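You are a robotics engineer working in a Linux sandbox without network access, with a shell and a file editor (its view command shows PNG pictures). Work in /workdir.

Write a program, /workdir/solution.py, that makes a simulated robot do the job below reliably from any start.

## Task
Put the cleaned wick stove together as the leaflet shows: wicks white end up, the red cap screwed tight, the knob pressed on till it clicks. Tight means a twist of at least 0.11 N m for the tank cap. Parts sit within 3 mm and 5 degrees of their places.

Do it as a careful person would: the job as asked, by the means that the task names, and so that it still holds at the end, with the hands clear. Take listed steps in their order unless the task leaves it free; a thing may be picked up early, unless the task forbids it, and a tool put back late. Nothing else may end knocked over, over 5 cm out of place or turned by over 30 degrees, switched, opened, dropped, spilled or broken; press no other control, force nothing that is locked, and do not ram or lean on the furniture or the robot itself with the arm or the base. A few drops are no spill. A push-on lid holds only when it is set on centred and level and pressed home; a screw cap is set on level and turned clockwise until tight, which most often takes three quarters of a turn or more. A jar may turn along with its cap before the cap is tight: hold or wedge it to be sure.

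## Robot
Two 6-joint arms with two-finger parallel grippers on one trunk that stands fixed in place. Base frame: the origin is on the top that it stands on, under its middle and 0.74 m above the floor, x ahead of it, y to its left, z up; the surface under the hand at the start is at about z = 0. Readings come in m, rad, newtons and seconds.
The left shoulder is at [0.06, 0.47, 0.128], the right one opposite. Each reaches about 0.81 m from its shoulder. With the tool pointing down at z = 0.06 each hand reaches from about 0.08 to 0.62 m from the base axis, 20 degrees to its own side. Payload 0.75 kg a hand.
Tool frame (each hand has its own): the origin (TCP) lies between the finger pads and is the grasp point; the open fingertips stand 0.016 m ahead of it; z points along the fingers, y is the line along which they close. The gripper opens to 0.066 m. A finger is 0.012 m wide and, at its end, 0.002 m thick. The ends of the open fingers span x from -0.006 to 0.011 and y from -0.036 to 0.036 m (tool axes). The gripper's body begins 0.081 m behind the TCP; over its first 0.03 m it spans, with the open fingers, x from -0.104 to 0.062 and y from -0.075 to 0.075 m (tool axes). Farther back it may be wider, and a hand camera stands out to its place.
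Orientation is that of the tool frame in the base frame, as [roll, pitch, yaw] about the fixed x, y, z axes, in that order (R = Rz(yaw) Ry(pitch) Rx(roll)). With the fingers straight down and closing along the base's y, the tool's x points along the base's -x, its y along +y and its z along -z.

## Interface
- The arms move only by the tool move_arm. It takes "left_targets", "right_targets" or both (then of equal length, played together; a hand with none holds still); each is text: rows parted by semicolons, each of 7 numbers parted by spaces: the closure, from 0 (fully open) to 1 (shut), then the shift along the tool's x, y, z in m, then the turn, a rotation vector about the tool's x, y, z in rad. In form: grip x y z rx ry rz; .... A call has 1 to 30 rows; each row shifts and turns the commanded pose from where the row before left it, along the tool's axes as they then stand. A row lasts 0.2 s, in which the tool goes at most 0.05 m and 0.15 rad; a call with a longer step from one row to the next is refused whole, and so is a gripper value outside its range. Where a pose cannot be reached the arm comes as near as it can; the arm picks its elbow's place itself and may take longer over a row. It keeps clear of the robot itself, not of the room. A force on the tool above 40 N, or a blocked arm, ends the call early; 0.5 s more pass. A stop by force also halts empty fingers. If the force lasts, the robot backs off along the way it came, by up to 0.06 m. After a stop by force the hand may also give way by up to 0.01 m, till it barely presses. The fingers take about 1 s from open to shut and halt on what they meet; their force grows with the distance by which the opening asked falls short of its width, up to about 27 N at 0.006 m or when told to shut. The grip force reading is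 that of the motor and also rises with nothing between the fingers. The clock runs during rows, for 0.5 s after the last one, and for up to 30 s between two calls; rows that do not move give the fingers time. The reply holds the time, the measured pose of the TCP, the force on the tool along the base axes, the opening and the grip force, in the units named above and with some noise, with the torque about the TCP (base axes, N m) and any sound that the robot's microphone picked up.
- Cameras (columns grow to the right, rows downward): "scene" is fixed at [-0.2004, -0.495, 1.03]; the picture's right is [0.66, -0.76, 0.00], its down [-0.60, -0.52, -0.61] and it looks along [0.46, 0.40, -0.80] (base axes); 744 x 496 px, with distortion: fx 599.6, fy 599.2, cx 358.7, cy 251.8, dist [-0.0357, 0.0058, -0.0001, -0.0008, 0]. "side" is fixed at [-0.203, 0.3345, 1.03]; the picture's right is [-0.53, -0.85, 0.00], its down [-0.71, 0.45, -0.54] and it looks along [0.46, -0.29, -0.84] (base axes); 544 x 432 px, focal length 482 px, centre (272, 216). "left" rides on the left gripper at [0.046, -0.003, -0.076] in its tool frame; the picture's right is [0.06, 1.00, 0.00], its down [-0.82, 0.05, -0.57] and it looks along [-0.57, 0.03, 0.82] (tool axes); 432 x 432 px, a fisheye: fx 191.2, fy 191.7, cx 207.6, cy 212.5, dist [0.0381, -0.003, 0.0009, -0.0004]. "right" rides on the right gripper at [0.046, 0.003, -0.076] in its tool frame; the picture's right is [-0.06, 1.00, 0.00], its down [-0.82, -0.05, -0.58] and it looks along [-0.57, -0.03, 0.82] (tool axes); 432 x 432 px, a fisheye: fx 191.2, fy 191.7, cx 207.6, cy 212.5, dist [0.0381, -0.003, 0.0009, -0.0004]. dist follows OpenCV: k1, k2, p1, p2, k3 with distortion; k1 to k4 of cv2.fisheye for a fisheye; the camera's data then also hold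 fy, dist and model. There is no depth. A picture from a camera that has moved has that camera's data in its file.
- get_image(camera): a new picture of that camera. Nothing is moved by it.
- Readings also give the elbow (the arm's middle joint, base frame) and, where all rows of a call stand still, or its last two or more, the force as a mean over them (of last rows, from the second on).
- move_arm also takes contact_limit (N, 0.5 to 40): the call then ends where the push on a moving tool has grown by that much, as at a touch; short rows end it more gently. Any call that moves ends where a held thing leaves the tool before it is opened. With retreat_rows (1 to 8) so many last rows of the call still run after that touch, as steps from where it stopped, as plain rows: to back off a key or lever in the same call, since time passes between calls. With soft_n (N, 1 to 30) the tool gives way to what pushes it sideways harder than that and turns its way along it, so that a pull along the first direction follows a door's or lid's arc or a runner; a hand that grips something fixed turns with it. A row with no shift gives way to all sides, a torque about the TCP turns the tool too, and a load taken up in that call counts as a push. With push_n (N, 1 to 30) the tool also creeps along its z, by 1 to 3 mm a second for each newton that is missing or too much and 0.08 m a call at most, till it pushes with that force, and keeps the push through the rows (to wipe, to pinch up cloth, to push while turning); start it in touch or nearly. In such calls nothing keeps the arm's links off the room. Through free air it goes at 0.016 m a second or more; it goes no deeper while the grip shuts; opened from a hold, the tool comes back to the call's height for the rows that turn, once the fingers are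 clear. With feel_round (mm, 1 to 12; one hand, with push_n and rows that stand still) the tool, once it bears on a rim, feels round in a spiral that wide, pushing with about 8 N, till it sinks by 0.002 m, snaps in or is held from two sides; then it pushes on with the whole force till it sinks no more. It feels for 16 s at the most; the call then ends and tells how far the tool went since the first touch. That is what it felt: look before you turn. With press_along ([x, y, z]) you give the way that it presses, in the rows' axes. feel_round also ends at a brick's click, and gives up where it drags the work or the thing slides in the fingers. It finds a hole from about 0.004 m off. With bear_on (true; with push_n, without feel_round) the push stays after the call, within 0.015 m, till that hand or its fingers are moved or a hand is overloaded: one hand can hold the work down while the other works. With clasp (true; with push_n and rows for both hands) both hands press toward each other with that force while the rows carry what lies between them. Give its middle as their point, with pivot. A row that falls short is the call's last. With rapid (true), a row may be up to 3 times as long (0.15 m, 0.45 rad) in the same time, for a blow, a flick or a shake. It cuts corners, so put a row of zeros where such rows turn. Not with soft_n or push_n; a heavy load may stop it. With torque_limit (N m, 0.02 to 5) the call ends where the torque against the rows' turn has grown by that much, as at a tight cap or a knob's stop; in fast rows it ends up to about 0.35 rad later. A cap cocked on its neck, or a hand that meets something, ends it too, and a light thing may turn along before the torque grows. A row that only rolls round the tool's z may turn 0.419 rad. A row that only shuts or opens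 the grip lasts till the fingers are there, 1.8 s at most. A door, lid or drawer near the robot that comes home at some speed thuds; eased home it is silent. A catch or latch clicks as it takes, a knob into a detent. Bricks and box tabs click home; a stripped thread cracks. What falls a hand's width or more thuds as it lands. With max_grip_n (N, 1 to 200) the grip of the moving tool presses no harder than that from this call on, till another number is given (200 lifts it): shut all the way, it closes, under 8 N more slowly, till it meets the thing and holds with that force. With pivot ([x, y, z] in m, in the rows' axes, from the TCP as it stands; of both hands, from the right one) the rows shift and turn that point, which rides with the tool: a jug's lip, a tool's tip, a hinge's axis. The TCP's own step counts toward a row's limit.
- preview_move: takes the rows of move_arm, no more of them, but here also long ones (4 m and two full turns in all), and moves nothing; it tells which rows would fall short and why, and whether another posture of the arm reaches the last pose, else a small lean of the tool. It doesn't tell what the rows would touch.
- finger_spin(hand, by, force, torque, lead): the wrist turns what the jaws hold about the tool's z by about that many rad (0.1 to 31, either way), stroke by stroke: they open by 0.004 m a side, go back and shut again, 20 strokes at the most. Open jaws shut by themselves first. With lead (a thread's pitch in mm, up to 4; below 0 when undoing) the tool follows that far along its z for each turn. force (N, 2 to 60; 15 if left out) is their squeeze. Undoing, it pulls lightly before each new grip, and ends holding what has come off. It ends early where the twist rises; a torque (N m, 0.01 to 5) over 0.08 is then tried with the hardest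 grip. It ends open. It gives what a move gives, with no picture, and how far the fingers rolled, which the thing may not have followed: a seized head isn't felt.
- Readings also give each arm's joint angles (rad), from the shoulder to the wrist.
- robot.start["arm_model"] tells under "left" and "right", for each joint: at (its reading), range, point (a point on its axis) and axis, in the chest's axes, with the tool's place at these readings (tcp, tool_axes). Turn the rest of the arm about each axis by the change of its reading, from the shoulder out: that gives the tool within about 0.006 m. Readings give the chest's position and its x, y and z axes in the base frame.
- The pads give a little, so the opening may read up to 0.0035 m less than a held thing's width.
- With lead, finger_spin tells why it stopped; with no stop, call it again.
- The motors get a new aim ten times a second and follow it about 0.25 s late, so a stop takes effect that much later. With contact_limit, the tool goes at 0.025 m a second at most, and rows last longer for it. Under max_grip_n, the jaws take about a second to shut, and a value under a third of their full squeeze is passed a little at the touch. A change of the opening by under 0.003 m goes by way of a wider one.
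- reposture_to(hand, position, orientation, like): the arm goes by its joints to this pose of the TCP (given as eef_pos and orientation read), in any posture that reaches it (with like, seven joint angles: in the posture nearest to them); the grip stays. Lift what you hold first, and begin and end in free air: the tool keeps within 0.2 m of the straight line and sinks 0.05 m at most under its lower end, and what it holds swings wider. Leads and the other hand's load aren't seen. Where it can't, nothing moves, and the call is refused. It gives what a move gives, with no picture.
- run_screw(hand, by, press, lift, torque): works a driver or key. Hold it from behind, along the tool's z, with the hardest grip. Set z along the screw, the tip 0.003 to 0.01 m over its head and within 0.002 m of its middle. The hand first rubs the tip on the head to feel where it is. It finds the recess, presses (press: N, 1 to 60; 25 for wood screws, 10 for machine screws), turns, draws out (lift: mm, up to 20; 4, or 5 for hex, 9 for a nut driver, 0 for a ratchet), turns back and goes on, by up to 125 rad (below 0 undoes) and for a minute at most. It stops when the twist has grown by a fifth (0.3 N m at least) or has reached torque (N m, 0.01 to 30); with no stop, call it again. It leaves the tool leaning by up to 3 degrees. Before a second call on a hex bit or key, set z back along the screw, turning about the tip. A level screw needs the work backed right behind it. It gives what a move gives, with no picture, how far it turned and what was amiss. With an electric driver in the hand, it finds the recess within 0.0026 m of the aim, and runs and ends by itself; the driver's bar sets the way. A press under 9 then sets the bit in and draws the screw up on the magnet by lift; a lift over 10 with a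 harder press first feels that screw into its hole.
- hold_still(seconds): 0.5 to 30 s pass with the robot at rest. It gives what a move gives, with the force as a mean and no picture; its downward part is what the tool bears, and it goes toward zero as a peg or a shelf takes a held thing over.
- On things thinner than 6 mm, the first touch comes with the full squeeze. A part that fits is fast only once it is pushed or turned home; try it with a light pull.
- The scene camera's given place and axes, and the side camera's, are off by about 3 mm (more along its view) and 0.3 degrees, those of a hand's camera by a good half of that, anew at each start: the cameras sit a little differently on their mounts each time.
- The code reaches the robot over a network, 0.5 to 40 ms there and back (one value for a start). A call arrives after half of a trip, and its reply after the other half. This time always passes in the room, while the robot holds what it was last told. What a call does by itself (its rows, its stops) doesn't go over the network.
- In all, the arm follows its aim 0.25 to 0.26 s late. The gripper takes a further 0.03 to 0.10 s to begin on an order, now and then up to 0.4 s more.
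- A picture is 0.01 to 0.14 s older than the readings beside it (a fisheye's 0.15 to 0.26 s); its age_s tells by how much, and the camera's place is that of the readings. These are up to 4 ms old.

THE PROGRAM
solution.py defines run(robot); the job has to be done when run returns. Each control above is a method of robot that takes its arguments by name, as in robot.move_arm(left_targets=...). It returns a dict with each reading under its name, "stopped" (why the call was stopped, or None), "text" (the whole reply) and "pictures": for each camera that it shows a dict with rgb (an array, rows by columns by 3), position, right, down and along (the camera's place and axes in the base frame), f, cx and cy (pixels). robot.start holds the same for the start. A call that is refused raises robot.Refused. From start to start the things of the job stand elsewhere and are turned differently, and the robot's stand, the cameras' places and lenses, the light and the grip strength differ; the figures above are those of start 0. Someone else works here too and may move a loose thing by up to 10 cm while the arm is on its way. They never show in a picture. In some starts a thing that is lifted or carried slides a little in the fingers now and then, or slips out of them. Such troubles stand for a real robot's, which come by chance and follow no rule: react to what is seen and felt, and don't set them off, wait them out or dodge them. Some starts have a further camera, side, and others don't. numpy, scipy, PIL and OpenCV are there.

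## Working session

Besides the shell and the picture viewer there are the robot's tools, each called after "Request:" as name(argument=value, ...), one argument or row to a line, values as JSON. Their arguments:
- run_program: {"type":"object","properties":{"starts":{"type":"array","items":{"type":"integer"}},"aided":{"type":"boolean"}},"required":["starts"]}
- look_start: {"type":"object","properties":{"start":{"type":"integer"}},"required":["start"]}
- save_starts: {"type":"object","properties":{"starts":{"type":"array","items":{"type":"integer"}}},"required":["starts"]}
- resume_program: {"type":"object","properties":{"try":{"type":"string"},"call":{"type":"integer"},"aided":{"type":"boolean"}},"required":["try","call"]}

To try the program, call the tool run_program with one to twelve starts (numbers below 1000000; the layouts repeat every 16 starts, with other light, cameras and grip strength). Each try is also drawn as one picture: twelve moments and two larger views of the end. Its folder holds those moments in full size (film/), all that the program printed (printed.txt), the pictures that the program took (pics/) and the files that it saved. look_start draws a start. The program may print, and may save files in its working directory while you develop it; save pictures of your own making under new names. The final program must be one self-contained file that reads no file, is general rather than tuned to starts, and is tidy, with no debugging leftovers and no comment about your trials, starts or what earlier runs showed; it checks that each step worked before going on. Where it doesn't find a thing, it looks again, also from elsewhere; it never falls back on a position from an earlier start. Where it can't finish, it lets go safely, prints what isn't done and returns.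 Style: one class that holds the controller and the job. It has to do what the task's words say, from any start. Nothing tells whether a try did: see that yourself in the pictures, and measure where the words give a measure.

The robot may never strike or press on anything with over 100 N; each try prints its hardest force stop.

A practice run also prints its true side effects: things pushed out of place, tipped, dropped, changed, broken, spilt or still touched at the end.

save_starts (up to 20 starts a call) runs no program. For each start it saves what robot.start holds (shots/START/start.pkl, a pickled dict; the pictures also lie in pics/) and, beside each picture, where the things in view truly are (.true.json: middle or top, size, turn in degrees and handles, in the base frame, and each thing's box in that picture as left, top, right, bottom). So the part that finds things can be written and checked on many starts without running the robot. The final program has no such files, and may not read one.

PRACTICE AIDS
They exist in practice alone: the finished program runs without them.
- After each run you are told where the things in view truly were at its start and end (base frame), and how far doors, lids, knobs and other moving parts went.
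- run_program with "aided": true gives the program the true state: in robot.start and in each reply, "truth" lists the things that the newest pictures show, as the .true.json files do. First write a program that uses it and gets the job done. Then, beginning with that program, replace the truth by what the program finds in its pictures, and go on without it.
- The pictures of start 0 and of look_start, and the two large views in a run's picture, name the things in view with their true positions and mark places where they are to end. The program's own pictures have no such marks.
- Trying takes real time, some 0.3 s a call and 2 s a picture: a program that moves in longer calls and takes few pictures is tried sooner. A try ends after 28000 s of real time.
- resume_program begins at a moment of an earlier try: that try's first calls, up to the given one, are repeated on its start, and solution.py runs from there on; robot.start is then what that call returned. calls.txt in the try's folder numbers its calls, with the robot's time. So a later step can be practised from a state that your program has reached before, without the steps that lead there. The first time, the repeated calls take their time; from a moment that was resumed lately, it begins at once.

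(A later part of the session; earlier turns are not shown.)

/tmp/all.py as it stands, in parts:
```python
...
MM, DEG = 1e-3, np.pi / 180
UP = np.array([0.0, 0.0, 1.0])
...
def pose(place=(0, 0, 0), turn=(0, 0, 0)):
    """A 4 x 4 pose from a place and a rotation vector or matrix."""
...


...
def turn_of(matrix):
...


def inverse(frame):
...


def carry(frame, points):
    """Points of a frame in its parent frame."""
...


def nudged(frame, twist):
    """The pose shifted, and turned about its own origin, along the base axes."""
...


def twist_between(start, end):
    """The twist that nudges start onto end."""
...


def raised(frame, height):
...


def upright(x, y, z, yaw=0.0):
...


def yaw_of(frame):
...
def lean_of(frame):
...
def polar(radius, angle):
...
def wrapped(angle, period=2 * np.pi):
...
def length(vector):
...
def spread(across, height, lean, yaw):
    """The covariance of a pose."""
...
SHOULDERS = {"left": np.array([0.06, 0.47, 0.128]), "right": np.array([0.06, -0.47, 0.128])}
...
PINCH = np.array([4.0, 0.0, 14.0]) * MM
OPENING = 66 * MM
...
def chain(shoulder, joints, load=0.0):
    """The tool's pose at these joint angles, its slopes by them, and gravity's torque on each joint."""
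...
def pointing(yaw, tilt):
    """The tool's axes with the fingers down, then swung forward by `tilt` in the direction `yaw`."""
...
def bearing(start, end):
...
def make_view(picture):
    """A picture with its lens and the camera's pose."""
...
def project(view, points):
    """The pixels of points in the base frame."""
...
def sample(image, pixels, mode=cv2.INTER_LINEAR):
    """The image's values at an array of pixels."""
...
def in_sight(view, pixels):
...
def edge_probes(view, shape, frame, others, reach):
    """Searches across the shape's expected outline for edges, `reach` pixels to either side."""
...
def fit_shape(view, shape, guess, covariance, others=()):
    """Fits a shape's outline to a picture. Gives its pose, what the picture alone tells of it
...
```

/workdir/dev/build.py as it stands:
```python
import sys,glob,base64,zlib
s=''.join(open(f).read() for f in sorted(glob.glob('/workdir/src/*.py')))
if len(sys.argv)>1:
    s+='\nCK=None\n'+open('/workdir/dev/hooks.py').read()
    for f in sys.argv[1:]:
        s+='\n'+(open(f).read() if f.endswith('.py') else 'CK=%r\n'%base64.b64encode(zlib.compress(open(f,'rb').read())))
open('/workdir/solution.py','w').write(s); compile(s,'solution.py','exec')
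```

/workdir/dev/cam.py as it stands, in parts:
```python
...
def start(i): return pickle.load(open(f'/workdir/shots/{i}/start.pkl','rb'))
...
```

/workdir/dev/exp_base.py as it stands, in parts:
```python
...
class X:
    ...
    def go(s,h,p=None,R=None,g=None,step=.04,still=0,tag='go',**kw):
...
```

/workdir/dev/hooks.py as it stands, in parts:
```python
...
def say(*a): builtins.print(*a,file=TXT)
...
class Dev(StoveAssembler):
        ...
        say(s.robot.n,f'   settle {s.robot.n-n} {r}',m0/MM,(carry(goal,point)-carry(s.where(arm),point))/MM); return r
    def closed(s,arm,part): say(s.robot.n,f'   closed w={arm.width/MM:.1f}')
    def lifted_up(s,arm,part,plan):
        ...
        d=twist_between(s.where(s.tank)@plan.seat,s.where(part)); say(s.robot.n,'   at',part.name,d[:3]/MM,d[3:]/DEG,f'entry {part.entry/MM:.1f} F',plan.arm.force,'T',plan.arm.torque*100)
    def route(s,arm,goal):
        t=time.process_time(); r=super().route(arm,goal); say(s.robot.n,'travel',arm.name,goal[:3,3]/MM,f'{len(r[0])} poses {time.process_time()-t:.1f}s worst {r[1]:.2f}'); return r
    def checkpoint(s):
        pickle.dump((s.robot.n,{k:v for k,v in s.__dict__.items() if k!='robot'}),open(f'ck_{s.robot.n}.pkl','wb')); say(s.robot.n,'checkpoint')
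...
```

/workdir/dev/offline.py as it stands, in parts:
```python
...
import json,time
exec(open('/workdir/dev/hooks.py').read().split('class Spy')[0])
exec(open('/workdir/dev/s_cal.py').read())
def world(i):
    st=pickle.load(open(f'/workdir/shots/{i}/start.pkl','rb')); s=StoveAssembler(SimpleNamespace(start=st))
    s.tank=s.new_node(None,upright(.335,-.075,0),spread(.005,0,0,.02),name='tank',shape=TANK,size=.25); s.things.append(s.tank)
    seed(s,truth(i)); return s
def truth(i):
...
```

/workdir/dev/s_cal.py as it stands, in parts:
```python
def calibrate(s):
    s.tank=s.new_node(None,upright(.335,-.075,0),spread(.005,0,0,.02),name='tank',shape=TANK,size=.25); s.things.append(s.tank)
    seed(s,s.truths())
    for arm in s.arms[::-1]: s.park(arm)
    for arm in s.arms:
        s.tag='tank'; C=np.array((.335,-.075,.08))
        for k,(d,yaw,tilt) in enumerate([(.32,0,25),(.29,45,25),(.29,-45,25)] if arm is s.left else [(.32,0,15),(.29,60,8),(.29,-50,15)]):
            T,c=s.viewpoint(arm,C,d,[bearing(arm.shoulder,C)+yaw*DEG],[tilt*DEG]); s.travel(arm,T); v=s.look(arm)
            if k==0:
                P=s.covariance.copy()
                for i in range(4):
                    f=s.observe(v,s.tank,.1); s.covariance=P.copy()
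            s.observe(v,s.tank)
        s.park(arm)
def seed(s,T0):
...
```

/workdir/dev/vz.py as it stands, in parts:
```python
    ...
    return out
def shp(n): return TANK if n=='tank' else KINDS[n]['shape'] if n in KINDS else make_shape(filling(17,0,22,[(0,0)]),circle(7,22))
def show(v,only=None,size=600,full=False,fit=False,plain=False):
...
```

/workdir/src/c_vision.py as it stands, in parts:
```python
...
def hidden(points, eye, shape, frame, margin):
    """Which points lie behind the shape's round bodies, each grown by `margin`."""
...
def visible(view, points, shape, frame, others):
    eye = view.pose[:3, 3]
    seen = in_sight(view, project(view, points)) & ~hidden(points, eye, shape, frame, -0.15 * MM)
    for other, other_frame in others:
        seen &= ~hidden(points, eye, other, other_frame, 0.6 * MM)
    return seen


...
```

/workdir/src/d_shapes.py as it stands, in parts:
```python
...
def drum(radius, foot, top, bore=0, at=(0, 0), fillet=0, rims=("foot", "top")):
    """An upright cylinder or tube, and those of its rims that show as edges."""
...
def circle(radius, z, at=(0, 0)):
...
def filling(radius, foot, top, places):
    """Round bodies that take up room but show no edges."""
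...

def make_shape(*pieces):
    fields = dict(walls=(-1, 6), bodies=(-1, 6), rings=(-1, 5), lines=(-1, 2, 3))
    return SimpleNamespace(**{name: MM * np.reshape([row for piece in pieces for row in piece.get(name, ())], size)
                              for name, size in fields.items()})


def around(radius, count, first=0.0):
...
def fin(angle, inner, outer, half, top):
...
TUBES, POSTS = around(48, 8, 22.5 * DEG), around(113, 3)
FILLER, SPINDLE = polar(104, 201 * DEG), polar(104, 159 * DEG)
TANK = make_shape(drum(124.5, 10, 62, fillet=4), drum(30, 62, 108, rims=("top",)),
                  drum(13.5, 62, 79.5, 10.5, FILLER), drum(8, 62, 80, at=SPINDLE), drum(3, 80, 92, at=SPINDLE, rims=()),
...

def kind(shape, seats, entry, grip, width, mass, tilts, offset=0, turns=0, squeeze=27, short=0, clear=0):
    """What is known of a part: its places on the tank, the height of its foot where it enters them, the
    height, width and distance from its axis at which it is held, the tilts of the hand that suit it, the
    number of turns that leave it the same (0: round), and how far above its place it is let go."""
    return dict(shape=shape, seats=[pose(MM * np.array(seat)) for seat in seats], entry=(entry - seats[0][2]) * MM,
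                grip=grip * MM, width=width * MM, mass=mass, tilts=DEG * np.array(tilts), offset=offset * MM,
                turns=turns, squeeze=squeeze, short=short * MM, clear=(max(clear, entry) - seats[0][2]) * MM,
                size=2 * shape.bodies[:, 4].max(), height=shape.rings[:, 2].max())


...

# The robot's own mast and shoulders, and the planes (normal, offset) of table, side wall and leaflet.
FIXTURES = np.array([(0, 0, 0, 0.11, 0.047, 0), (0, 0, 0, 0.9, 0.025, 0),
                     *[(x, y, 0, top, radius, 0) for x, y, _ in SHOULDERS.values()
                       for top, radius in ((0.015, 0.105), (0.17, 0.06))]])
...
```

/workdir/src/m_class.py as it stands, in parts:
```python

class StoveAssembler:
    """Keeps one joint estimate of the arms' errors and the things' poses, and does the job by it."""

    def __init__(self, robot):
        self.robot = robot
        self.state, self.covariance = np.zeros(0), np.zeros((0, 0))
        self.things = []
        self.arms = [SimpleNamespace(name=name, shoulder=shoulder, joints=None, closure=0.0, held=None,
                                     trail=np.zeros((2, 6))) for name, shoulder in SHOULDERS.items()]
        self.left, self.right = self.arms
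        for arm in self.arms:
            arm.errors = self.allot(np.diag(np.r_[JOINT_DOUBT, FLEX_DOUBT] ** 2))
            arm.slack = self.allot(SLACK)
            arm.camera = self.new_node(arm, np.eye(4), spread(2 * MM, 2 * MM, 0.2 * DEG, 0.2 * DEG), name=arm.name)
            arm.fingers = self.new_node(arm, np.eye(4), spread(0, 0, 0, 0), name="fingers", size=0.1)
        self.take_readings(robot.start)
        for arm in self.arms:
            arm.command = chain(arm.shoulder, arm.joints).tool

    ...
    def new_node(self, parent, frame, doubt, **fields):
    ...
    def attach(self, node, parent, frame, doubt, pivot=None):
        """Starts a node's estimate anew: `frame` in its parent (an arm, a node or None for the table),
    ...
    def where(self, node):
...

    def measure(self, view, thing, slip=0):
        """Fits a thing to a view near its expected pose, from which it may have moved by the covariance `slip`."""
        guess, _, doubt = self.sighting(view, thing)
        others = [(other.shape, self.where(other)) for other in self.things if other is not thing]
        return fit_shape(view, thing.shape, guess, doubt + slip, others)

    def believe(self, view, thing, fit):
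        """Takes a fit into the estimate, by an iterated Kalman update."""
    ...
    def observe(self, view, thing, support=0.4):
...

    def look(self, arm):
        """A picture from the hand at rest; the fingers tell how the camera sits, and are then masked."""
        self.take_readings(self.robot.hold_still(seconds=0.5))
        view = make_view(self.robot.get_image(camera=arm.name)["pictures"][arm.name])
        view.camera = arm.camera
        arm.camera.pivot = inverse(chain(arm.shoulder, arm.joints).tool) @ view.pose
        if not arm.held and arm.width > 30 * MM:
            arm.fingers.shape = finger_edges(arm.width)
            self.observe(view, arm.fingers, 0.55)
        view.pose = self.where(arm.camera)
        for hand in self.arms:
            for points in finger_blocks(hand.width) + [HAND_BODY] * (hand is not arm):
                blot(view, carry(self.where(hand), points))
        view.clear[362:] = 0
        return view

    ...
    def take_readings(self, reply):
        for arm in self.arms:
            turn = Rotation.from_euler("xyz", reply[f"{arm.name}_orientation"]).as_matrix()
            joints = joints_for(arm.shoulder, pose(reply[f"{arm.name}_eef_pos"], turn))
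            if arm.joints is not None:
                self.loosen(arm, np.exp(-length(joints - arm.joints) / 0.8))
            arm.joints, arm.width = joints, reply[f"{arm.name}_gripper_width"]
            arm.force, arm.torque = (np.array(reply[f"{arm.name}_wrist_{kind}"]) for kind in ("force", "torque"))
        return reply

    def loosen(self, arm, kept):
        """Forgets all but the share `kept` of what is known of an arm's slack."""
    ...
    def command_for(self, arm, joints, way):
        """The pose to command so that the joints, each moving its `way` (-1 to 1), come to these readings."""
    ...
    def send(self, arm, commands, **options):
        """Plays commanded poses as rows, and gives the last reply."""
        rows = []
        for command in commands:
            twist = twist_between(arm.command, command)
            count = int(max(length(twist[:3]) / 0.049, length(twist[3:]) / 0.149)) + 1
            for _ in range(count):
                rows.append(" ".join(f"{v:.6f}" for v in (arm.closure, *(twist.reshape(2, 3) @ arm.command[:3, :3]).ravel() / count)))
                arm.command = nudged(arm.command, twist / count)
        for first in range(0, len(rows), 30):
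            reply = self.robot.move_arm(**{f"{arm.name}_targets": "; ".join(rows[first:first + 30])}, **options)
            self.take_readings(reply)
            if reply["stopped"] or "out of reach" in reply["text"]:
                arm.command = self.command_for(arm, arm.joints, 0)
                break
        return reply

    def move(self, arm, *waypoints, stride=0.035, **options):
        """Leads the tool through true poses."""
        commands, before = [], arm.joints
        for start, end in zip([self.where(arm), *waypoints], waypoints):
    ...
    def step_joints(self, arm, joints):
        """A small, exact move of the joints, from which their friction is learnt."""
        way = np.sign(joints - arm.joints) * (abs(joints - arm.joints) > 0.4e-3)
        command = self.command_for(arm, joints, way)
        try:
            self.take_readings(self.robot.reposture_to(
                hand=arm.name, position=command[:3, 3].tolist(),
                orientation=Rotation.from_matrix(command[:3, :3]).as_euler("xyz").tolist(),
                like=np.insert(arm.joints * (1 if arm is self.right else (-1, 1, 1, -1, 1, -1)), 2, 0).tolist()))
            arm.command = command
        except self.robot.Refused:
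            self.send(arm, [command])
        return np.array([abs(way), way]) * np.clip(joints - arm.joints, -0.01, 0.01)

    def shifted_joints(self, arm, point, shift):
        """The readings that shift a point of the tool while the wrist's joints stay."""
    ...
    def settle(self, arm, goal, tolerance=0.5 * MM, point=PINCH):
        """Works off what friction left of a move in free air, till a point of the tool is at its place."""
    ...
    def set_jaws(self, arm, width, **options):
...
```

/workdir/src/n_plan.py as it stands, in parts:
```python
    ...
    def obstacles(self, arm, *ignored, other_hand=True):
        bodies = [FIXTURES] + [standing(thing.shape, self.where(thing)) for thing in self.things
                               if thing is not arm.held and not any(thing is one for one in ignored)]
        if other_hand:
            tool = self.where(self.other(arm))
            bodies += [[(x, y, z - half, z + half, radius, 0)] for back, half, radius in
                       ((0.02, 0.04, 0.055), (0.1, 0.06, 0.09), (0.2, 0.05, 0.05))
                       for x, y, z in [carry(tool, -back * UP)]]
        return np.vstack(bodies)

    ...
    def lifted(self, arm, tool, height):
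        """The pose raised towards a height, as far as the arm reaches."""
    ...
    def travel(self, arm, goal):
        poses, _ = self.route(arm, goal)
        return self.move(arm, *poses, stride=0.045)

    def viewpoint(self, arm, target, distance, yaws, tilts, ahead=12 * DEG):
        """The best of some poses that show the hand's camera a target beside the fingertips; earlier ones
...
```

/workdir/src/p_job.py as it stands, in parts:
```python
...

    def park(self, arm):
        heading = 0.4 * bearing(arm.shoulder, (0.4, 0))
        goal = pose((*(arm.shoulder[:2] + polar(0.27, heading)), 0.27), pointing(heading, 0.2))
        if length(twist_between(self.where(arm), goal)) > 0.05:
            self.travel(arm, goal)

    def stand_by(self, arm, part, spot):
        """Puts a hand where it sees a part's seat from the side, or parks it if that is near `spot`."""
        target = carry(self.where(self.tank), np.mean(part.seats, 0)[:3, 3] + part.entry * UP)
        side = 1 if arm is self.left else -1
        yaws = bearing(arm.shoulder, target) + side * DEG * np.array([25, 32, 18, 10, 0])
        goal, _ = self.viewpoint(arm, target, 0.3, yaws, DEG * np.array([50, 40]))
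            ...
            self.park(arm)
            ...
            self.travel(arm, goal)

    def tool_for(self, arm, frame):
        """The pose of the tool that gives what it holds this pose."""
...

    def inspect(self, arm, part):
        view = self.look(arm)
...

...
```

View /workdir/v/a.png

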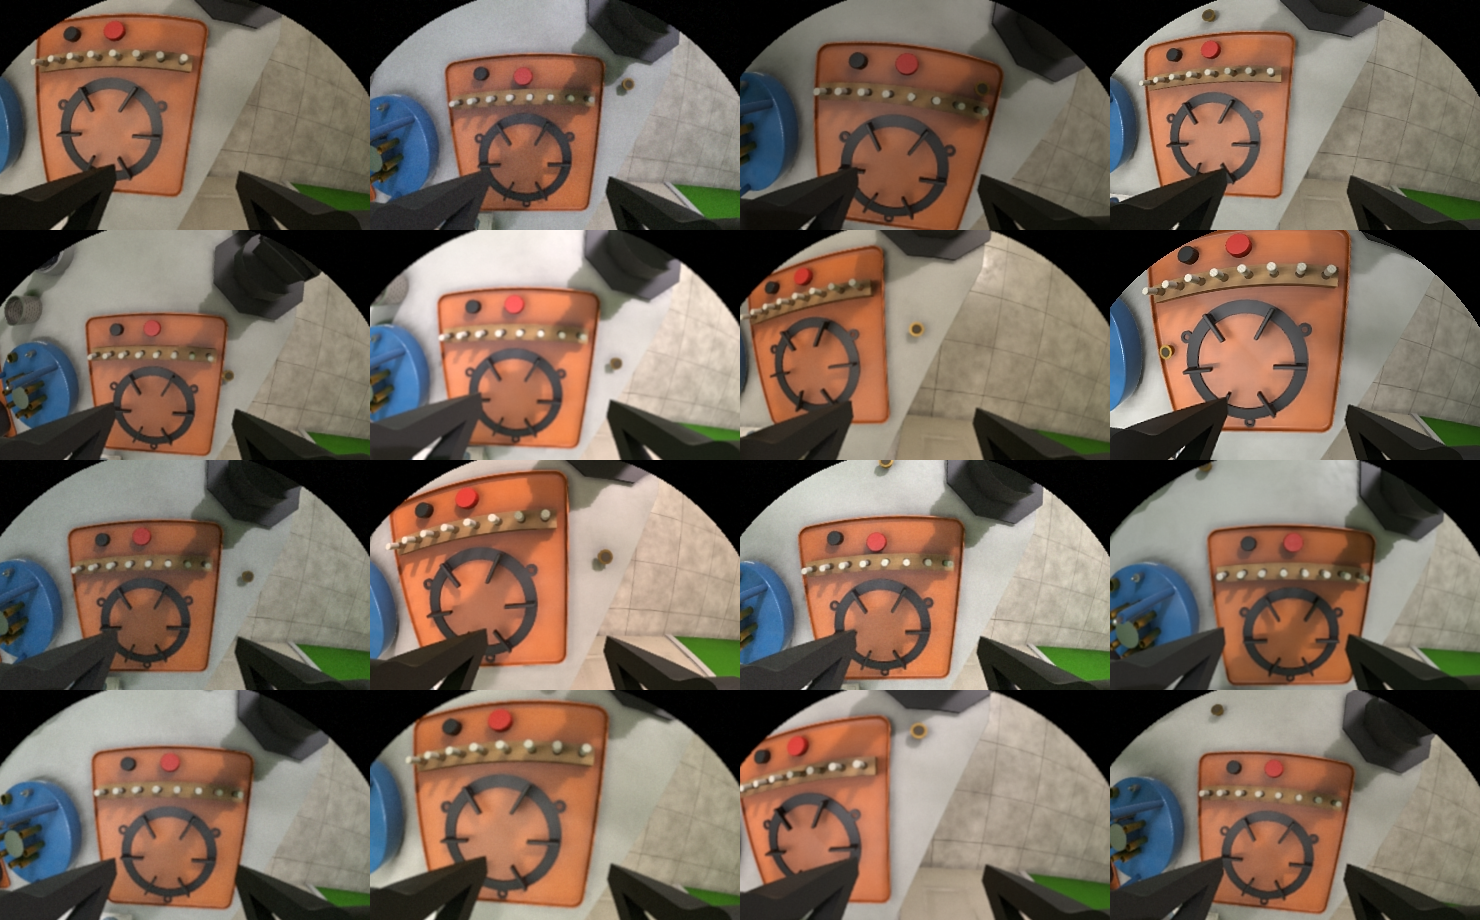

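```bash
cd /workdir && cat > src/e_find.py <<'E'


# ---------------------------------------------------------------- finding things

CELL = 1.5 * MM
TABLE = np.stack(np.meshgrid(np.arange(-0.09, 0.6, CELL), np.arange(-0.63, 0.6, CELL)), -1)


def tinted(colours, tint):
    """Which colours lie within a tint's limits of hue, saturation and brightness."""
    hsv = cv2.cvtColor(np.float32(colours).reshape(-1, colours.shape[-2], 3) / 255, cv2.COLOR_RGB2HSV)
    hsv[..., 0] = (hsv[..., 0] + 90) % 360 - 90
    return ((hsv >= tint[::2]) & (hsv <= tint[1::2])).all(-1).reshape(colours.shape[:-1])


def has_tint(view, thing, frame):
    if not thing.tint:
        return True
    pixels = project(view, carry(frame, [(*at, thing.face) for at in around(thing.patch, 16)]))
    return tinted(sample(view.rgb, pixels), thing.tint).sum() > 0.4 * in_sight(view, pixels).sum()


def rim_votes(view, thing):
    """For each cell of the table, how well a view shows the thing's round top there, and if it could."""
    coarse = cv2.resize(TABLE, None, fx=0.25, fy=0.25)
    pixels = project(view, np.dstack([coarse, np.full(coarse.shape[:2], thing.face + FLOOR)]))
    pixels = cv2.resize(pixels, None, fx=4, fy=4)[:len(TABLE), :TABLE.shape[1]]
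    top, seen = sample(view.rgb, pixels), np.float32(in_sight(view, pixels))
    dy, dx = np.gradient(top, axis=(0, 1))
    square, slant, total = (dx * dx - dy * dy).sum(-1), 2 * (dx * dy).sum(-1), (dx * dx + dy * dy).sum(-1)
    weight = seen / (total + 10 + view.grain ** 2)
    half = int(thing.size / 2 / CELL) + 3
    y, x = CELL * np.mgrid[-half:half + 1, -half:half + 1]
    radius, angle = np.hypot(x, y), np.arctan2(y, x)
    rim, patch = (np.exp(-np.square((radius - at) / CELL)) for at in (thing.rim, thing.patch))
    rim, patch = rim / rim.sum(), patch / patch.sum()
    votes = (cv2.filter2D(square * weight, -1, rim * np.cos(2 * angle))
             + cv2.filter2D(slant * weight, -1, rim * np.sin(2 * angle)))
    if thing.tint:
        votes *= 0.2 + 0.8 * cv2.filter2D(np.float32(tinted(top, thing.tint)), -1, patch)
    return cv2.dilate(np.maximum(votes, 0), np.ones((5, 5))), cv2.filter2D(seen, -1, rim)


def likely_spots(views, thing, count):
    """The spots of the table where the views agree best on the thing's top."""
    votes, chances = np.sum([rim_votes(view, thing) for view in views], 0)
    score = cv2.GaussianBlur(votes / (chances + 1), (0, 0), 1)
    peaks = (score == ndimage.maximum_filter(score, 15)) & (score > 0.08)
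    order = np.argsort(-score[peaks])[:count]
    return list(zip(TABLE[peaks][order], score[peaks][order]))


def confirm(views, thing, guess, doubt, others):
    """Fits a guess to the views that show it largest. Gives the mean pose and how well they support it."""
    def size_in(view):
        probes = edge_probes(view, thing.shape, guess, others, 1)
        return 0 if probes is None else len(probes.pixels)

    fits = []
    for view in sorted(views, key=size_in)[:-5:-1]:
        fit = fit_shape(view, thing.shape, guess, doubt, others)
        if fit:
            fits.append((fit.support * (1 if has_tint(view, thing, fit.pose) else 0.6), twist_between(guess, fit.pose)))
    if not fits:
        return guess, 0
    supports, twists = map(np.array, zip(*sorted(fits, key=lambda fit: -fit[0])[:3]))
    return nudged(guess, np.average(twists, 0, supports ** 4 + 1e-9)), supports.mean()


def best_turn(views, thing, frame, doubt, others):
    """The frame turned about the vertical so that the thing's outline fits the views best."""
    if not thing.turns:
        return frame
    guesses = [frame @ upright(0, 0, 0, yaw) for yaw in np.arange(0, 2 * np.pi / thing.turns, 12 * DEG)]
    return max((confirm(views, thing, guess, doubt, others) for guess in guesses), key=lambda found: found[1])[0]
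E
python3 - <<'E'
p='src/d_shapes.py'; s=open(p).read()
a=s.index('def kind('); b=s.index("# The robot's own mast")
s=s[:a]+'''# Limits of hue (degrees), saturation and brightness.
BLUE, RED, BRASS = (170, 240, 0.2, 1, 0, 1), (-25, 11, 0.3, 1, 0.15, 1), (28, 80, 0.25, 1, 0, 1)
DARK, WHITE = (-90, 270, 0, 0.4, 0, 0.5), (-90, 270, 0, 0.33, 0.25, 1)
# Loose parts stand on the table or on a tray's floor, about this far to either side of FLOOR.
FLOOR = 2 * MM


def kind(shape, face, rim, tint=None, patch=0, turns=0):
    """How a thing looks: the height and radius of its plainest rim, its tint at the radius `patch`,
    and the number of turns that leave it the same (0: round)."""
    return dict(shape=shape, face=face * MM, rim=rim * MM, tint=tint, patch=patch * MM, turns=turns,
                size=2 * shape.bodies[:, 4].max(), height=shape.rings[:, 2].max())


def fitting(places, seat, entry, clear=0, short=0):
    """Where a part goes on the tank: the heights of its foot when it is seated, when it begins to enter and
    when it clears what stands there, and how far short of its seat it is let go."""
    return dict(seats=[pose(MM * np.array([*at, seat])) for at in places], entry=(entry - seat) * MM,
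                clear=(max(clear, entry) - seat) * MM, short=short * MM)


def holding(grip, width, mass, tilts, offset=0, squeeze=27):
    """How a part is held: at what height and distance from its axis, and with what tilts of the hand."""
    return dict(grip=grip * MM, width=width * MM, mass=mass, tilts=DEG * np.array(tilts), offset=offset * MM,
                squeeze=squeeze)


MIDDLE, SMALL = [(0, 0)], (-15, 0, 10, 20, 30)
TANK = kind(make_shape(drum(124.5, 10, 62, fillet=4), drum(30, 62, 108, rims=("top",)),
                       drum(13.5, 62, 79.5, 10.5, FILLER), drum(8, 62, 80, at=SPINDLE),
                       drum(3, 80, 92, at=SPINDLE, rims=()), *[drum(8.3, 62, 119.7, 6.4, at) for at in TUBES],
                       *[drum(7.6, 62, 200, at=at, rims=("top",)) for at in POSTS],
                       *[drum(3.8, 200, 214, at=at, rims=()) for at in POSTS]), 58, 124, BLUE, 90, turns=1)
PARTS = dict(
    strainer=kind(make_shape(drum(9.2, 0, 16.5, rims=("foot",)), drum(13, 16.5, 18), circle(9, 18)), 18, 13, BRASS, 11)
    | fitting([FILLER], 63.8, 80, short=6) | holding(15, 26, 0.01, SMALL, squeeze=15),
    knob=kind(make_shape(drum(14, 0, 20.7, rims=("foot",)), circle(12.9, 21.7)), 19, 14, DARK, 7)
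    | fitting([SPINDLE], 79, 92) | holding(11, 28, 0.01, SMALL),
    cap=kind(make_shape(drum(18, 0, 17, rims=("foot",)), circle(16.7, 18)), 17, 17.5, RED, 10)
    | fitting([FILLER], 78, 83) | holding(9, 36, 0.01, SMALL),
    ring=kind(make_shape(drum(82, 0, 8.5, 79.1), filling(82, 0, 3.5, MIDDLE), drum(33.5, 3.7, 9, rims=("foot",)),
                         drum(13.5, 9, 40, fillet=1, rims=("top",)), *[circle(9.2, 3.7, at) for at in TUBES]),
              8, 81, turns=8)
    | fitting(MIDDLE, 108.3, 119.7) | holding(24, 28, 0.15, (0, 10, 20)),
    wick=kind(make_shape(drum(5.5, 0, 68, fillet=1)), 68, 5.5, WHITE, 2.5)
    | fitting(TUBES, 80, 119.7, short=4) | holding(58, 11, 0.005, (0, 10, 20, 25, 30, 35, 40, 45), squeeze=15),
    inner=kind(make_shape(drum(37.5, 0, 70, 34.1, rims=("top",))), 70, 36)
    | fitting(MIDDLE, 112.3, 117, clear=148) | holding(56, 3.3, 0.07, (0, 10), offset=35.8),
    spreader=kind(make_shape(drum(33, 0, 8.5, rims=()), drum(40, 8.5, 10.5), drum(8.1, 10.5, 26.5)), 10, 40, BRASS, 25)
    | fitting(MIDDLE, 174.3, 182) | holding(19, 17, 0.05, (0, 10, 20)),
    middle=kind(make_shape(drum(61.5, 0, 85, 58, rims=("top",))), 85, 60)
    | fitting(MIDDLE, 112.3, 119.7, clear=200) | holding(67, 3.3, 0.12, (0, 10), offset=59.8),
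    outer=kind(make_shape(drum(77.5, 0, 100, 74.5), circle(74.5, 0)), 100, 76)
    | fitting(MIDDLE, 112.3, 117, clear=200) | holding(82, 3, 0.18, (0, 10), offset=76),
    stand=kind(make_shape(drum(106, 0, 4.8, 84.3), circle(84.3, 0), *[drum(11, 0, 4.8, 5, at) for at in POSTS],
                          *[fin((30 + 60 * k) * DEG, 51, 102.4, 2.6, 32) for k in range(6)]), 4, 106, DARK, 95, turns=3)
    | fitting(MIDDLE, 200, 216) | holding(24, 52, 0.2, (20, 25, 30, 35, 40, 45), offset=76.7) | dict(height=32 * MM))

'''+s[b:]
a=s.index('TANK = make_shape'); b=s.index('# Limits of hue')
s=s[:a]+'\n'+s[b:]
open(p,'w').write(s)
p='src/n_plan.py'; s=open(p).read()
s=s.replace("bodies = [FIXTURES] + [","bodies = [FIXTURES, [(0.3, 0, 0, self.unseen, 1, 0)]] + [").replace("fitting","matching")
open(p,'w').write(s)
p='src/m_class.py'; s=open(p).read()
s=s.replace("        self.things = []\n","        self.things, self.tank, self.unseen = [], None, 0.21\n")
s=s.replace("class StoveAssembler:",'''class Mishap(Exception):
    """A step did not go as it should."""


class StoveAssembler:''')
open(p,'w').write(s)
for p in 'dev/vz.py','dev/s_cal.py','dev/offline.py':
    s=open(p).read().replace('KINDS','PARTS').replace("shape=TANK,size=.25","**TANK").replace("return TANK if","return TANK['shape'] if").replace("seed(s,truth(i));","seed(s,truth(i)); s.unseen=0;"); open(p,'w').write(s)
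E
cat > src/o_survey.py <<'E'

    # ------------------------------------------------------------ finding the things

    def park(self, arm):
        heading = 0.4 * bearing(arm.shoulder, (0.4, 0))
        goal = pose((*(arm.shoulder[:2] + polar(0.27, heading)), 0.27), pointing(heading, 0.2))
        if length(twist_between(self.where(arm), goal)) > 0.05:
            self.travel(arm, goal)

    def fixed_views(self):
        names = [name for name in self.robot.start["pictures"] if name not in SHOULDERS]
        return [make_view(self.robot.get_image(camera=name)["pictures"][name]) for name in names]

    def find_tank(self):
        tank, views, doubt = SimpleNamespace(**TANK), [], spread(6 * MM, 0, 0, 4 * DEG)
        for arm in (None, *self.arms):
            views += [self.look(arm)] if arm else self.fixed_views()
            for spot, _ in likely_spots(views, tank, 2):
                frame, support = confirm(views, tank, best_turn(views, tank, upright(*spot, 0), doubt, []), doubt, [])
                if support > 0.4:
                    self.tank = self.new_node(None, frame, doubt, name="tank", **TANK)
                    self.things.append(self.tank)
                    self.unseen = 0.105
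                    return
        raise Mishap("the tank was not found")

    def calibrate(self, arm):
        """Learns an arm's errors from views of the tank in several postures. Gives the views."""
        target, views = carry(self.where(self.tank), 0.08 * UP), []
        for yaw in bearing(arm.shoulder, target) + DEG * np.array([0, 50, -50, 25, -25, 0]):
            self.travel(arm, self.viewpoint(arm, target, 0.3, [yaw], DEG * np.array([12, 25, 32, 40]))[0])
            view = self.look(arm)
            state, covariance = self.state.copy(), self.covariance.copy()
            for _ in range(0 if views else 4):
                self.observe(view, self.tank, 0.1)
                self.covariance = covariance.copy()
            if self.observe(view, self.tank, 0.45):
                views.append(view)
            else:
                self.state = state
            if len(views) == 3:
                return views
        raise Mishap(f"the {arm.name} camera does not make out the tank")

    def view_of(self, arm, spot, turn=0.0, distance=0.32):
        target = np.array([*spot[:2], 0])
        yaws = bearing(arm.shoulder, target) + turn + DEG * np.array([0, 30, -30, 60, -60])
        goal, strain = self.viewpoint(arm, target, distance, yaws, DEG * np.array([5, -10, 20, 35]), ahead=0)
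        if strain < 0.5:
            self.travel(arm, goal)
        view = self.look(arm)
        self.observe(view, self.tank, 0.5)
        return view

    def sweep_table(self, arm, turn=0.0):
        side = np.sign(arm.shoulder[1])
        views = [self.view_of(arm, arm.shoulder[:2] + polar(reach, -side * heading * DEG), turn)
                 for heading, reach in ((76, 0.33), (48, 0.38), (25, 0.25), (0, 0.33))]
        self.park(arm)
        return views

    def loose(self, name):
        return [thing for thing in self.things if thing.name == name and thing.parent is None]

    def missing(self, name):
        return len(PARTS[name]["seats"]) - sum(thing.name == name for thing in self.things)

    def find_standing(self, views, name):
        """Adds the parts of this name that the views show upright on the table and that are not yet known."""
        part, doubt = SimpleNamespace(**PARTS[name]), spread(3 * MM, 1 * MM, 0, 4 * DEG * bool(PARTS[name]["turns"]))
        others = [(thing.shape, self.where(thing)) for thing in self.things]
        found = []
        for spot, votes in likely_spots(views, part, self.missing(name) + 4):
            if all(length(spot - self.where(thing)[:2, 3]) > 0.4 * (thing.size + part.size)
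                   for thing in self.things if thing.name != "stand"):
                guess = best_turn(views, part, upright(*spot, FLOOR), doubt, others)
                frame, support = confirm(views, part, guess, doubt, others)
                self.candidate(name, frame, votes, support)
                if support > 0.45:
                    found.append((support + votes, frame))
        for _, frame in sorted(found, key=lambda one: -one[0])[:self.missing(name)]:
            self.things.append(self.new_node(None, frame, 2 * doubt, name=name, **PARTS[name]))

    def survey(self):
        for arm in self.right, self.left:
            self.park(arm)
        self.find_tank()
        views = []
        for arm in self.arms:
            views += self.calibrate(arm)[1:] + self.sweep_table(arm)
        for turn in (1.1, -1.1, None):
            for name in sorted(PARTS, key=lambda name: -PARTS[name]["size"]):
                if self.missing(name):
                    self.find_standing(views, name)
            if turn is None or not any(map(self.missing, PARTS)):
                break
            views = self.fixed_views() + [view for arm in self.arms for view in self.sweep_table(arm, turn)]
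        self.unseen = 0
E
python3 - <<'E'
p='/workdir/src/p_job.py'; s=open(p).read()
a=s.index('    def park'); b=s.index('    def stand_by'); s=s[:a]+s[b:]; open(p,'w').write(s)
p='/workdir/dev/hooks.py'; s=open(p).read()
s=s.replace("    def checkpoint","""    def candidate(s,name,F,votes,support): say(f'   cand {name}',F[:3,3]/MM,f'{yaw_of(F)/DEG:.0f} v={votes:.2f} s={support:.2f} t={time.process_time():.0f}')
    def checkpoint""")
open(p,'w').write(s)
E
cd dev; cat > t.py <<'E'
from offline import *
tank=SimpleNamespace(**TANK); D=spread(6*MM,0,0,4*DEG)
for i in range(16):
    st=pickle.load(open(f'/workdir/shots/{i}/start.pkl','rb')); V=[make_view(st['pictures']['scene'])]; t=time.time()
    L=likely_spots(V,tank,2); F,sup=confirm(V,tank,best_turn(V,tank,upright(*L[0][0],0),D,[]),D,[])
    print(i,[round(float(v),2) for _,v in L],F[:3,3]/MM,f'{yaw_of(F)/DEG:.1f} {sup:.2f} {time.time()-t:.1f}s')
E
python3 t.py
```

```text
0 [0.15] [334.5 -77.4 -0.0] 0.1 0.51 2.6s
1 [0.36, 0.11] [340.8 -72.0 -0.0] 0.2 0.66 3.0s
2 [0.17, 0.15] [335.9 -81.1 0.0] 0.2 0.50 3.2s
3 [0.38, 0.19] [337.9 -76.1 0.0] -0.2 0.72 3.0s
4 [0.4, 0.1] [329.5 -74.6 -0.0] 0.2 0.70 2.5s
5 [0.38, 0.19] [338.4 -73.3 -0.0] -0.4 0.75 2.6s
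6 [0.27, 0.1] [338.8 -75.4 0.0] -0.2 0.59 2.8s
7 [0.25, 0.18] [330.8 -81.0 -0.0] -0.4 0.68 3.3s
8 [0.15, 0.08] [325.5 -70.7 -0.0] -0.3 0.45 2.7s
9 [0.21, 0.18] [334.9 -83.0 0.0] 0.2 0.55 2.9s
10 [0.28, 0.11] [328.7 -73.7 -0.0] 0.1 0.64 2.6s
11 [0.25, 0.15] [333.7 -77.4 -0.0] 0.1 0.64 2.5s
12 [0.37, 0.2] [331.8 -70.3 -0.0] 0.2 0.68 2.4s
13 [0.26, 0.18] [339.7 -77.1 0.0] 0.2 0.68 2.5s
14 [0.09] [336.1 -64.9 -0.0] 48.9 0.41 2.2s
15 [0.23, 0.15] [339.5 -79.9 0.0] -0.3 0.68 3.1s
```

```bash
cd /workdir && python3 - <<'E'
p='src/m_class.py'; s=open(p).read()
s=s.replace('''    def measure(self, view, thing, slip=0):
        """Fits a thing to a view near its expected pose, from which it may have moved by the covariance `slip`."""
''','''    def measure(self, view, thing):
        """Fits a thing to a view near its expected pose."""
''').replace("doubt + slip, others)","doubt, others)")
s=s.replace('''    def look(self, arm):''','''    def unsettle(self, thing, doubt):
        self.covariance[thing.cells, thing.cells] += doubt

    def track(self, view, thing, slip):
        """Observes a thing that may have moved by the covariance `slip`. Gives its support, None if hidden."""
        near = self.measure(view, thing)
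        if near is None:
            return None
        self.unsettle(thing, slip)
        fit = self.measure(view, thing)
        if fit is None or fit.support < max(near.support + 0.05, SEEN):
            self.unsettle(thing, -slip)
            fit = near
        if fit.support > 0.85 * SEEN:
            self.believe(view, thing, fit)
        return fit.support

    def look(self, arm):''')
s=s.replace('''            if reply["stopped"] or "out of reach" in reply["text"]:
                arm.command = self.command_for(arm, arm.joints, 0)
                break
        return reply
''','''            if reply["stopped"] or "out of reach" in reply["text"]:
                arm.command = chain(arm.shoulder, arm.joints).tool
                self.step_joints(arm, arm.joints)
                break
        if arm.held and not holds(arm, arm.held):
            raise Mishap(f"the {arm.held.name} slipped out of the fingers")
        return reply
''')
s=s.replace('''        return reply

    def loosen''','''        self.sounds += [line for line in reply["text"].splitlines() if line.startswith("heard")]
        return reply

    def loosen''').replace("self.things, self.tank, self.unseen = [], None, 0.21","self.things, self.tank, self.unseen, self.sounds = [], None, 0.21, []")
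s=s.replace('''            arm.command = command
        except self.robot.Refused:
            self.send(arm, [command])
''','''        except self.robot.Refused:
            return 0
        arm.command = command
''')
s=s.replace('''class Mishap(''','''SEEN = 0.45
MOVED, ASKEW = spread(4 * MM, 0, 0, 2 * DEG), spread(2.5 * MM, 5 * MM, 4 * DEG, 2 * DEG)
SLIDE = np.diag(np.square([3 * MM, 1 * MM, 4 * MM, 4 * DEG, 10 * DEG, 4 * DEG]))


def holds(arm, part):
    return max(0.8 * part.width - 1.5 * MM, 1 * MM) < arm.width < part.width + 4 * MM


class Mishap(''')
open(p,'w').write(s)
p='src/c_vision.py'; s=open(p).read()
s=s.replace('''    for other, other_frame in others:
        seen &=''','''    seen &= (points[:, 2] > shape.sunk) | (lean_of(frame) > 20 * DEG)
    for other, other_frame in others:
        seen &=''')
open(p,'w').write(s)
p='src/d_shapes.py'; s=open(p).read()
s=s.replace('''def make_shape(*pieces):
''','''def make_shape(*pieces, sunk=-np.inf):
    """Joins pieces to a shape; while it stands, a rack may hide it up to the height `sunk`."""
''').replace("for name, size in fields.items()})","for name, size in fields.items()}, sunk=sunk * MM)").replace("drum(5.5, 0, 68, fillet=1))","drum(5.5, 0, 68, fillet=1), sunk=30)")
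open(p,'w').write(s)
p='src/n_plan.py'; s=open(p).read()
s=s.replace('''        poses, _ = self.route(arm, goal)
        return self.move(arm, *poses, stride=0.045)
''','''        for _ in range(2):
            poses, strain = self.route(arm, goal)
            if strain > 1.2:
                break
            if not self.move(arm, *poses, stride=0.045)["stopped"]:
                return
        raise Mishap(f"the way of the {arm.name} hand is barred")
''')
open(p,'w').write(s)
p='src/o_survey.py'; s=open(p).read()
s=s.replace('''    def park(self, arm):
        heading = 0.4 * bearing''','''    def park(self, arm, inward=0.4):
        heading = inward * bearing''')
a=s.index('    def find_tank'); b=s.index('    def calibrate')
s=s[:a]+'''    def find_tank(self):
        tank, doubt, found = SimpleNamespace(**TANK), spread(6 * MM, 0, 0, 4 * DEG), [(None, 0)]
        for inward in (0.4, -0.1, 0.8):
            for arm in self.right, self.left:
                self.park(arm, inward)
            for view in self.fixed_views():
                for spot, _ in likely_spots([view], tank, 2):
                    if max(support for _, support in found) < 0.55:
                        found.append(confirm([view], tank, best_turn([view], tank, upright(*spot, 0), doubt, []), doubt, []))
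            frame, support = max(found, key=lambda one: one[1])
            if support > 0.52:
                break
        if support < 0.4:
            raise Mishap("the tank was not found")
        self.tank = self.new_node(None, frame, spread(6 * MM, 0, 0, 1 * DEG), name="tank", **TANK)
        self.things.append(self.tank)
        self.unseen = 0.105

'''+s[b:]
s=s.replace('''        for arm in self.right, self.left:
            self.park(arm)
        self.find_tank()''','''        self.find_tank()''')
open(p,'w').write(s)
p='src/p_job.py'; s=open(p).read()
a=s.index('    def inspect')
s=s[:a]+'''    def inspect(self, arm, part, slip):
        view = self.look(arm)
        self.observe(view, self.tank, SEEN)
        return self.track(view, part, slip) or 0

    def take(self, part, plan):
        arm, clear = plan.arm, part.height - part.grip + 8 * MM

        def grasp(height):
            return raised(self.where(part) @ plan.hold, height)

        def sight():
            before = grasp(0)
            if self.inspect(arm, part, MOVED) < 0.9 * SEEN:
                raise Mishap(f"the {part.name} is not where it was")
            return length((grasp(0) - before)[:3, 3])

        self.stand_by(self.other(arm), part, grasp(0)[:3, 3])
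        arm.closure = 1 - min(part.width + 18 * MM, OPENING) / OPENING
        self.travel(arm, grasp(clear + 18 * MM))
        if sight() > 4 * MM:
            self.move(arm, grasp(clear + 8 * MM))
            sight()
        self.move(arm, grasp(clear))
        self.settle(arm, grasp(clear), 1.5 * MM)
        self.move(arm, grasp(0), stride=0.012)
        sight()
        self.settle(arm, grasp(0), 0.8 * MM)
        self.set_jaws(arm, 0, max_grip_n=part.squeeze)
        if not holds(arm, part):
            self.set_jaws(arm, part.width + 14 * MM)
            raise Mishap(f"the fingers missed the {part.name}")
        plan.origin, arm.held = self.where(part), part
        self.attach(part, arm, inverse(self.where(arm)) @ plan.origin, SLIDE / 9, pose(PINCH))
        self.move(arm, raised(self.where(arm), 0.04), stride=0.012)
        self.inspect(arm, part, SLIDE)

    def insert(self, part, plan):
        arm, helper = plan.arm, self.other(plan.arm)

        def goal(height):
            return self.tool_for(arm, raised(self.where(self.tank) @ plan.seat, height))

        def foot():
            return (inverse(self.where(arm)) @ self.where(part))[:3, 3]

        def above():
            return self.misfit(part, plan.seat)[2]

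        self.travel(arm, goal(part.clear + 25 * MM))
        self.stand_by(helper, part, goal(0)[:3, 3])
        for attempt in range(5):
            self.unsettle(part, SLIDE / 25)
            self.inspect(arm, part, SLIDE)
            self.move(arm, goal(min(above(), part.clear + 15 * MM)), goal(part.entry + 8 * MM), stride=0.012)
            self.settle(arm, goal(part.entry + 6 * MM), 0.8 * MM, foot())
            for hand in arm, helper:
                self.inspect(hand, part, SLIDE * (hand is arm))
            self.settle(arm, goal(part.entry + 2.5 * MM), point=foot())
            for depth in (0.5 * MM, 4 * MM):
                shift = carry(goal(part.entry - depth), foot()) - self.where(part)[:3, 3]
                self.step_joints(arm, self.shifted_joints(arm, foot(), shift))
            for height in sorted({max(part.short - 2 * MM, part.entry - 10 * MM), part.short - 2 * MM})[::-1]:
                self.move(arm, goal(height), stride=0.006)
                if above() > height + 7 * MM:
                    break
            self.inspect(arm, part, SLIDE)
            if part.short + 2 * MM < above() < part.entry - 4 * MM:
                self.move(arm, goal(part.short - 6 * MM), stride=0.006)
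            if above() < part.short + 2.5 * MM:
                return
            self.move(arm, raised(self.where(arm), part.entry + 15 * MM - above()), stride=0.012)
        raise Mishap(f"the {part.name} does not go in")

    def misfit(self, part, seat):
        return twist_between(self.where(self.tank) @ seat, self.where(part))

    def let_go(self, arm, parent, frame):
        part, arm.held = arm.held, None
        self.attach(part, parent, frame, spread(1 * MM, 1.5 * MM, 0.7 * DEG, 1 * DEG))
        self.set_jaws(arm, part.width + 12 * MM)
        self.move(arm, raised(self.where(arm), part.height - part.grip + 20 * MM), stride=0.015)

    def put_back(self, part, plan):
        arm = plan.arm
        self.travel(arm, self.tool_for(arm, raised(plan.origin, 45 * MM)))
        self.inspect(arm, part, SLIDE)
        self.settle(arm, self.tool_for(arm, raised(plan.origin, 32 * MM)))
        self.move(arm, self.tool_for(arm, raised(plan.origin, -1 * MM)), stride=0.006)
        self.let_go(arm, None, self.where(part))

    def press_home(self, part, plan):
        for depth in (5, 9, 14):
            self.move(plan.arm, self.tool_for(plan.arm, raised(self.where(self.tank) @ plan.seat, -depth * MM)))
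            if self.sounds and any(sound in self.sounds[-1] for sound in ("snap", "click")):
                self.move(plan.arm, self.where(plan.arm))
                return
        raise Mishap("the knob did not click")

    def seated(self, part, seat):
        support = max(self.inspect(arm, part, ASKEW) for arm in self.arms)
        misfit = self.misfit(part, seat)
        lean = length(misfit[3:5])
        return (support > SEEN and length(misfit[:3]) < 2.8 * MM and lean < 4.5 * DEG
                and misfit[2] + lean * part.size / 2 < 3.3 * MM)

    def tighten(self, cap):
        """Screws the cap down stroke by stroke, within the widest room that the posts leave."""
        def hold(yaw, height=0.0):
            return pose(self.where(cap)[:3, 3] + (cap.grip + height) * UP, pointing(yaw, tilt)) @ pose(-PINCH)

        choices, hull, stroke = [], self.hull(cap.width + 12 * MM), DEG * np.arange(0, -81, -10)
        for arm in self.arms:
            bodies = self.obstacles(arm, cap, other_hand=False)
            for tilt in DEG * np.array([-9, 9]):
                strains = [self.strain(arm, hold(k * 10 * DEG), hull, bodies) for k in range(36)]
                choices += [(np.roll(strains, 8 - k)[:9].sum(), arm, tilt, k * 10 * DEG) for k in range(36)]
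        _, arm, tilt, first = min(choices, key=lambda choice: choice[0])
        self.stand_by(self.other(arm), cap, self.where(cap)[:3, 3])
        arm.closure = 1 - (cap.width + 12 * MM) / OPENING
        self.travel(arm, hold(first + stroke[3], 35 * MM))
        tight = False
        for count in range(30):
            if count % 4 == 0:
                self.unsettle(cap, spread(0.3 * MM, 2 * MM, 0, 0))
                self.inspect(arm, cap, ASKEW)
            self.move(arm, hold(first, 15 * MM * (count == 0)), hold(first))
            self.settle(arm, hold(first), 0.8 * MM)
            self.set_jaws(arm, 0, max_grip_n=cap.squeeze)
            reply = self.move(arm, *[hold(yaw, -2 * MM) for yaw in np.linspace(first, first + stroke[-1], 17)[1:]],
                              torque_limit=0.1)
            yaw = first + wrapped(yaw_of(self.where(arm)) + np.pi - first)
            while reply["stopped"] and not tight and yaw > first + stroke[-1]:
                yaw -= 4 * DEG
                self.move(arm, hold(yaw, -2 * MM))
                tight = arm.torque[2] > 0.28
                self.turning(arm, yaw - first)
            self.set_jaws(arm, cap.width + 12 * MM)
            if tight:
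                break
            self.move(arm, *[hold(back) for back in np.linspace(yaw, first, 5)[1:-1]])
        self.move(arm, raised(self.where(arm), 35 * MM))
        self.unsettle(cap, spread(0.3 * MM, 2 * MM, 1 * DEG, 0))
        self.inspect(self.other(arm), cap, ASKEW)
        if not tight or self.misfit(cap, cap.seats[0])[2] > -2 * MM:
            raise Mishap("the cap did not go tight")

    def recover(self, part, plan):
        """Gets the hand free after a mishap, and finds out where the part now is."""
        arm, spot = plan.arm, self.where(part)[:3, 3]
        if arm.held and holds(arm, part):
            self.put_back(part, plan)
            return
        arm.held = None
        self.things = [thing for thing in self.things if thing is not part]
        self.move(arm, self.lifted(arm, self.where(arm), self.where(arm)[2, 3] + 0.08), stride=0.02)
        arm.closure, self.unseen, views = 0.0, 0.105, []
        self.park(self.other(arm))
        for turn in (0, 1, -1):
            views.append(self.view_of(arm, spot, turn))
        self.find_standing(views, part.name)
        self.unseen = 0

    def mount(self, name, seat):
        """Takes a part to its seat, and goes on till it is seen to sit there."""
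        for _ in range(6):
            if not self.loose(name):
                raise Mishap(f"no {name} was found")
            part = min(self.loose(name), key=lambda one: length(self.misfit(one, seat)[:3]))
            plan = self.plan(part, seat)
            try:
                self.take(part, plan)
                self.insert(part, plan)
                if name == "knob":
                    self.press_home(part, plan)
                self.let_go(plan.arm, self.tank, plan.seat)
                if self.seated(part, plan.seat):
                    return part
                self.attach(part, None, self.where(part), ASKEW / 9)
            except Mishap as mishap:
                self.mishap(mishap)
                self.recover(part, plan)
        raise Mishap(f"the {name} could not be seated")

    def run(self):
        try:
            self.survey()
            for name, part in PARTS.items():
                for seat in sorted(part["seats"], key=lambda one: -length((self.where(self.tank) @ one)[:3, 3] - self.left.shoulder)):
                    mounted = self.mount(name, seat)
                    if name == "cap":
                        self.tighten(mounted)
        except Mishap as mishap:
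            print(f"Not done: {mishap}.")
        for arm in self.arms:
            self.park(arm)
'''
open(p,'w').write(s)
p='dev/hooks.py'; s=open(p).read()
a=s.index("    def closed"); b=s.index("    def route")
s=s[:a]+'''    def plan(s,part,seat):
        s.checkpoint(); s.tag=part.name; p=super().plan(part,seat); s.p=p; say(s.robot.n,'=====',part.name,p.arm.name,f'tilt {p.tilt/DEG:.0f} cost {p.cost:.2f}',s.where(part)[:3,3]/MM); return p
    def inspect(s,arm,part,slip):
        r=super().inspect(arm,part,slip)
        if arm.held is part:
            d=inverse(pose(PINCH))@inverse(s.where(arm))@s.where(part)@s.p.hold@pose(PINCH); say(s.robot.n,f'   inhand {part.name} w={arm.width/MM:.1f} s={r:.2f}',d[:3,3]/MM,turn_of(d)/DEG)
        return r
    def misfit(s,part,seat):
        d=super().misfit(part,seat)
        if part.parent is not None and getattr(s,'said',0)!=s.robot.n: s.said=s.robot.n; say(s.robot.n,'   at',part.name,d[:3]/MM,d[3:]/DEG,f'F',s.p.arm.force)
        return d
    def seated(s,part,seat):
        r=super().seated(part,seat); d=s.misfit(part,seat); say(s.robot.n,'SEATED' if r else 'UNSEATED',part.name,d[:3]/MM,d[3:]/DEG); return r
    def turning(s,arm,yaw): say(s.robot.n,f'   turning {yaw/DEG:.0f} {arm.torque[2]:.2f}')
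    def mishap(s,m):
        say(s.robot.n,'MISHAP',m); s.checkpoint()
'''+s[b:]
open(p,'w').write(s)
E
echo "def script(s): s.run()" > dev/full.py
python3 dev/build.py dev/full.py
```

```text
(no output)
```

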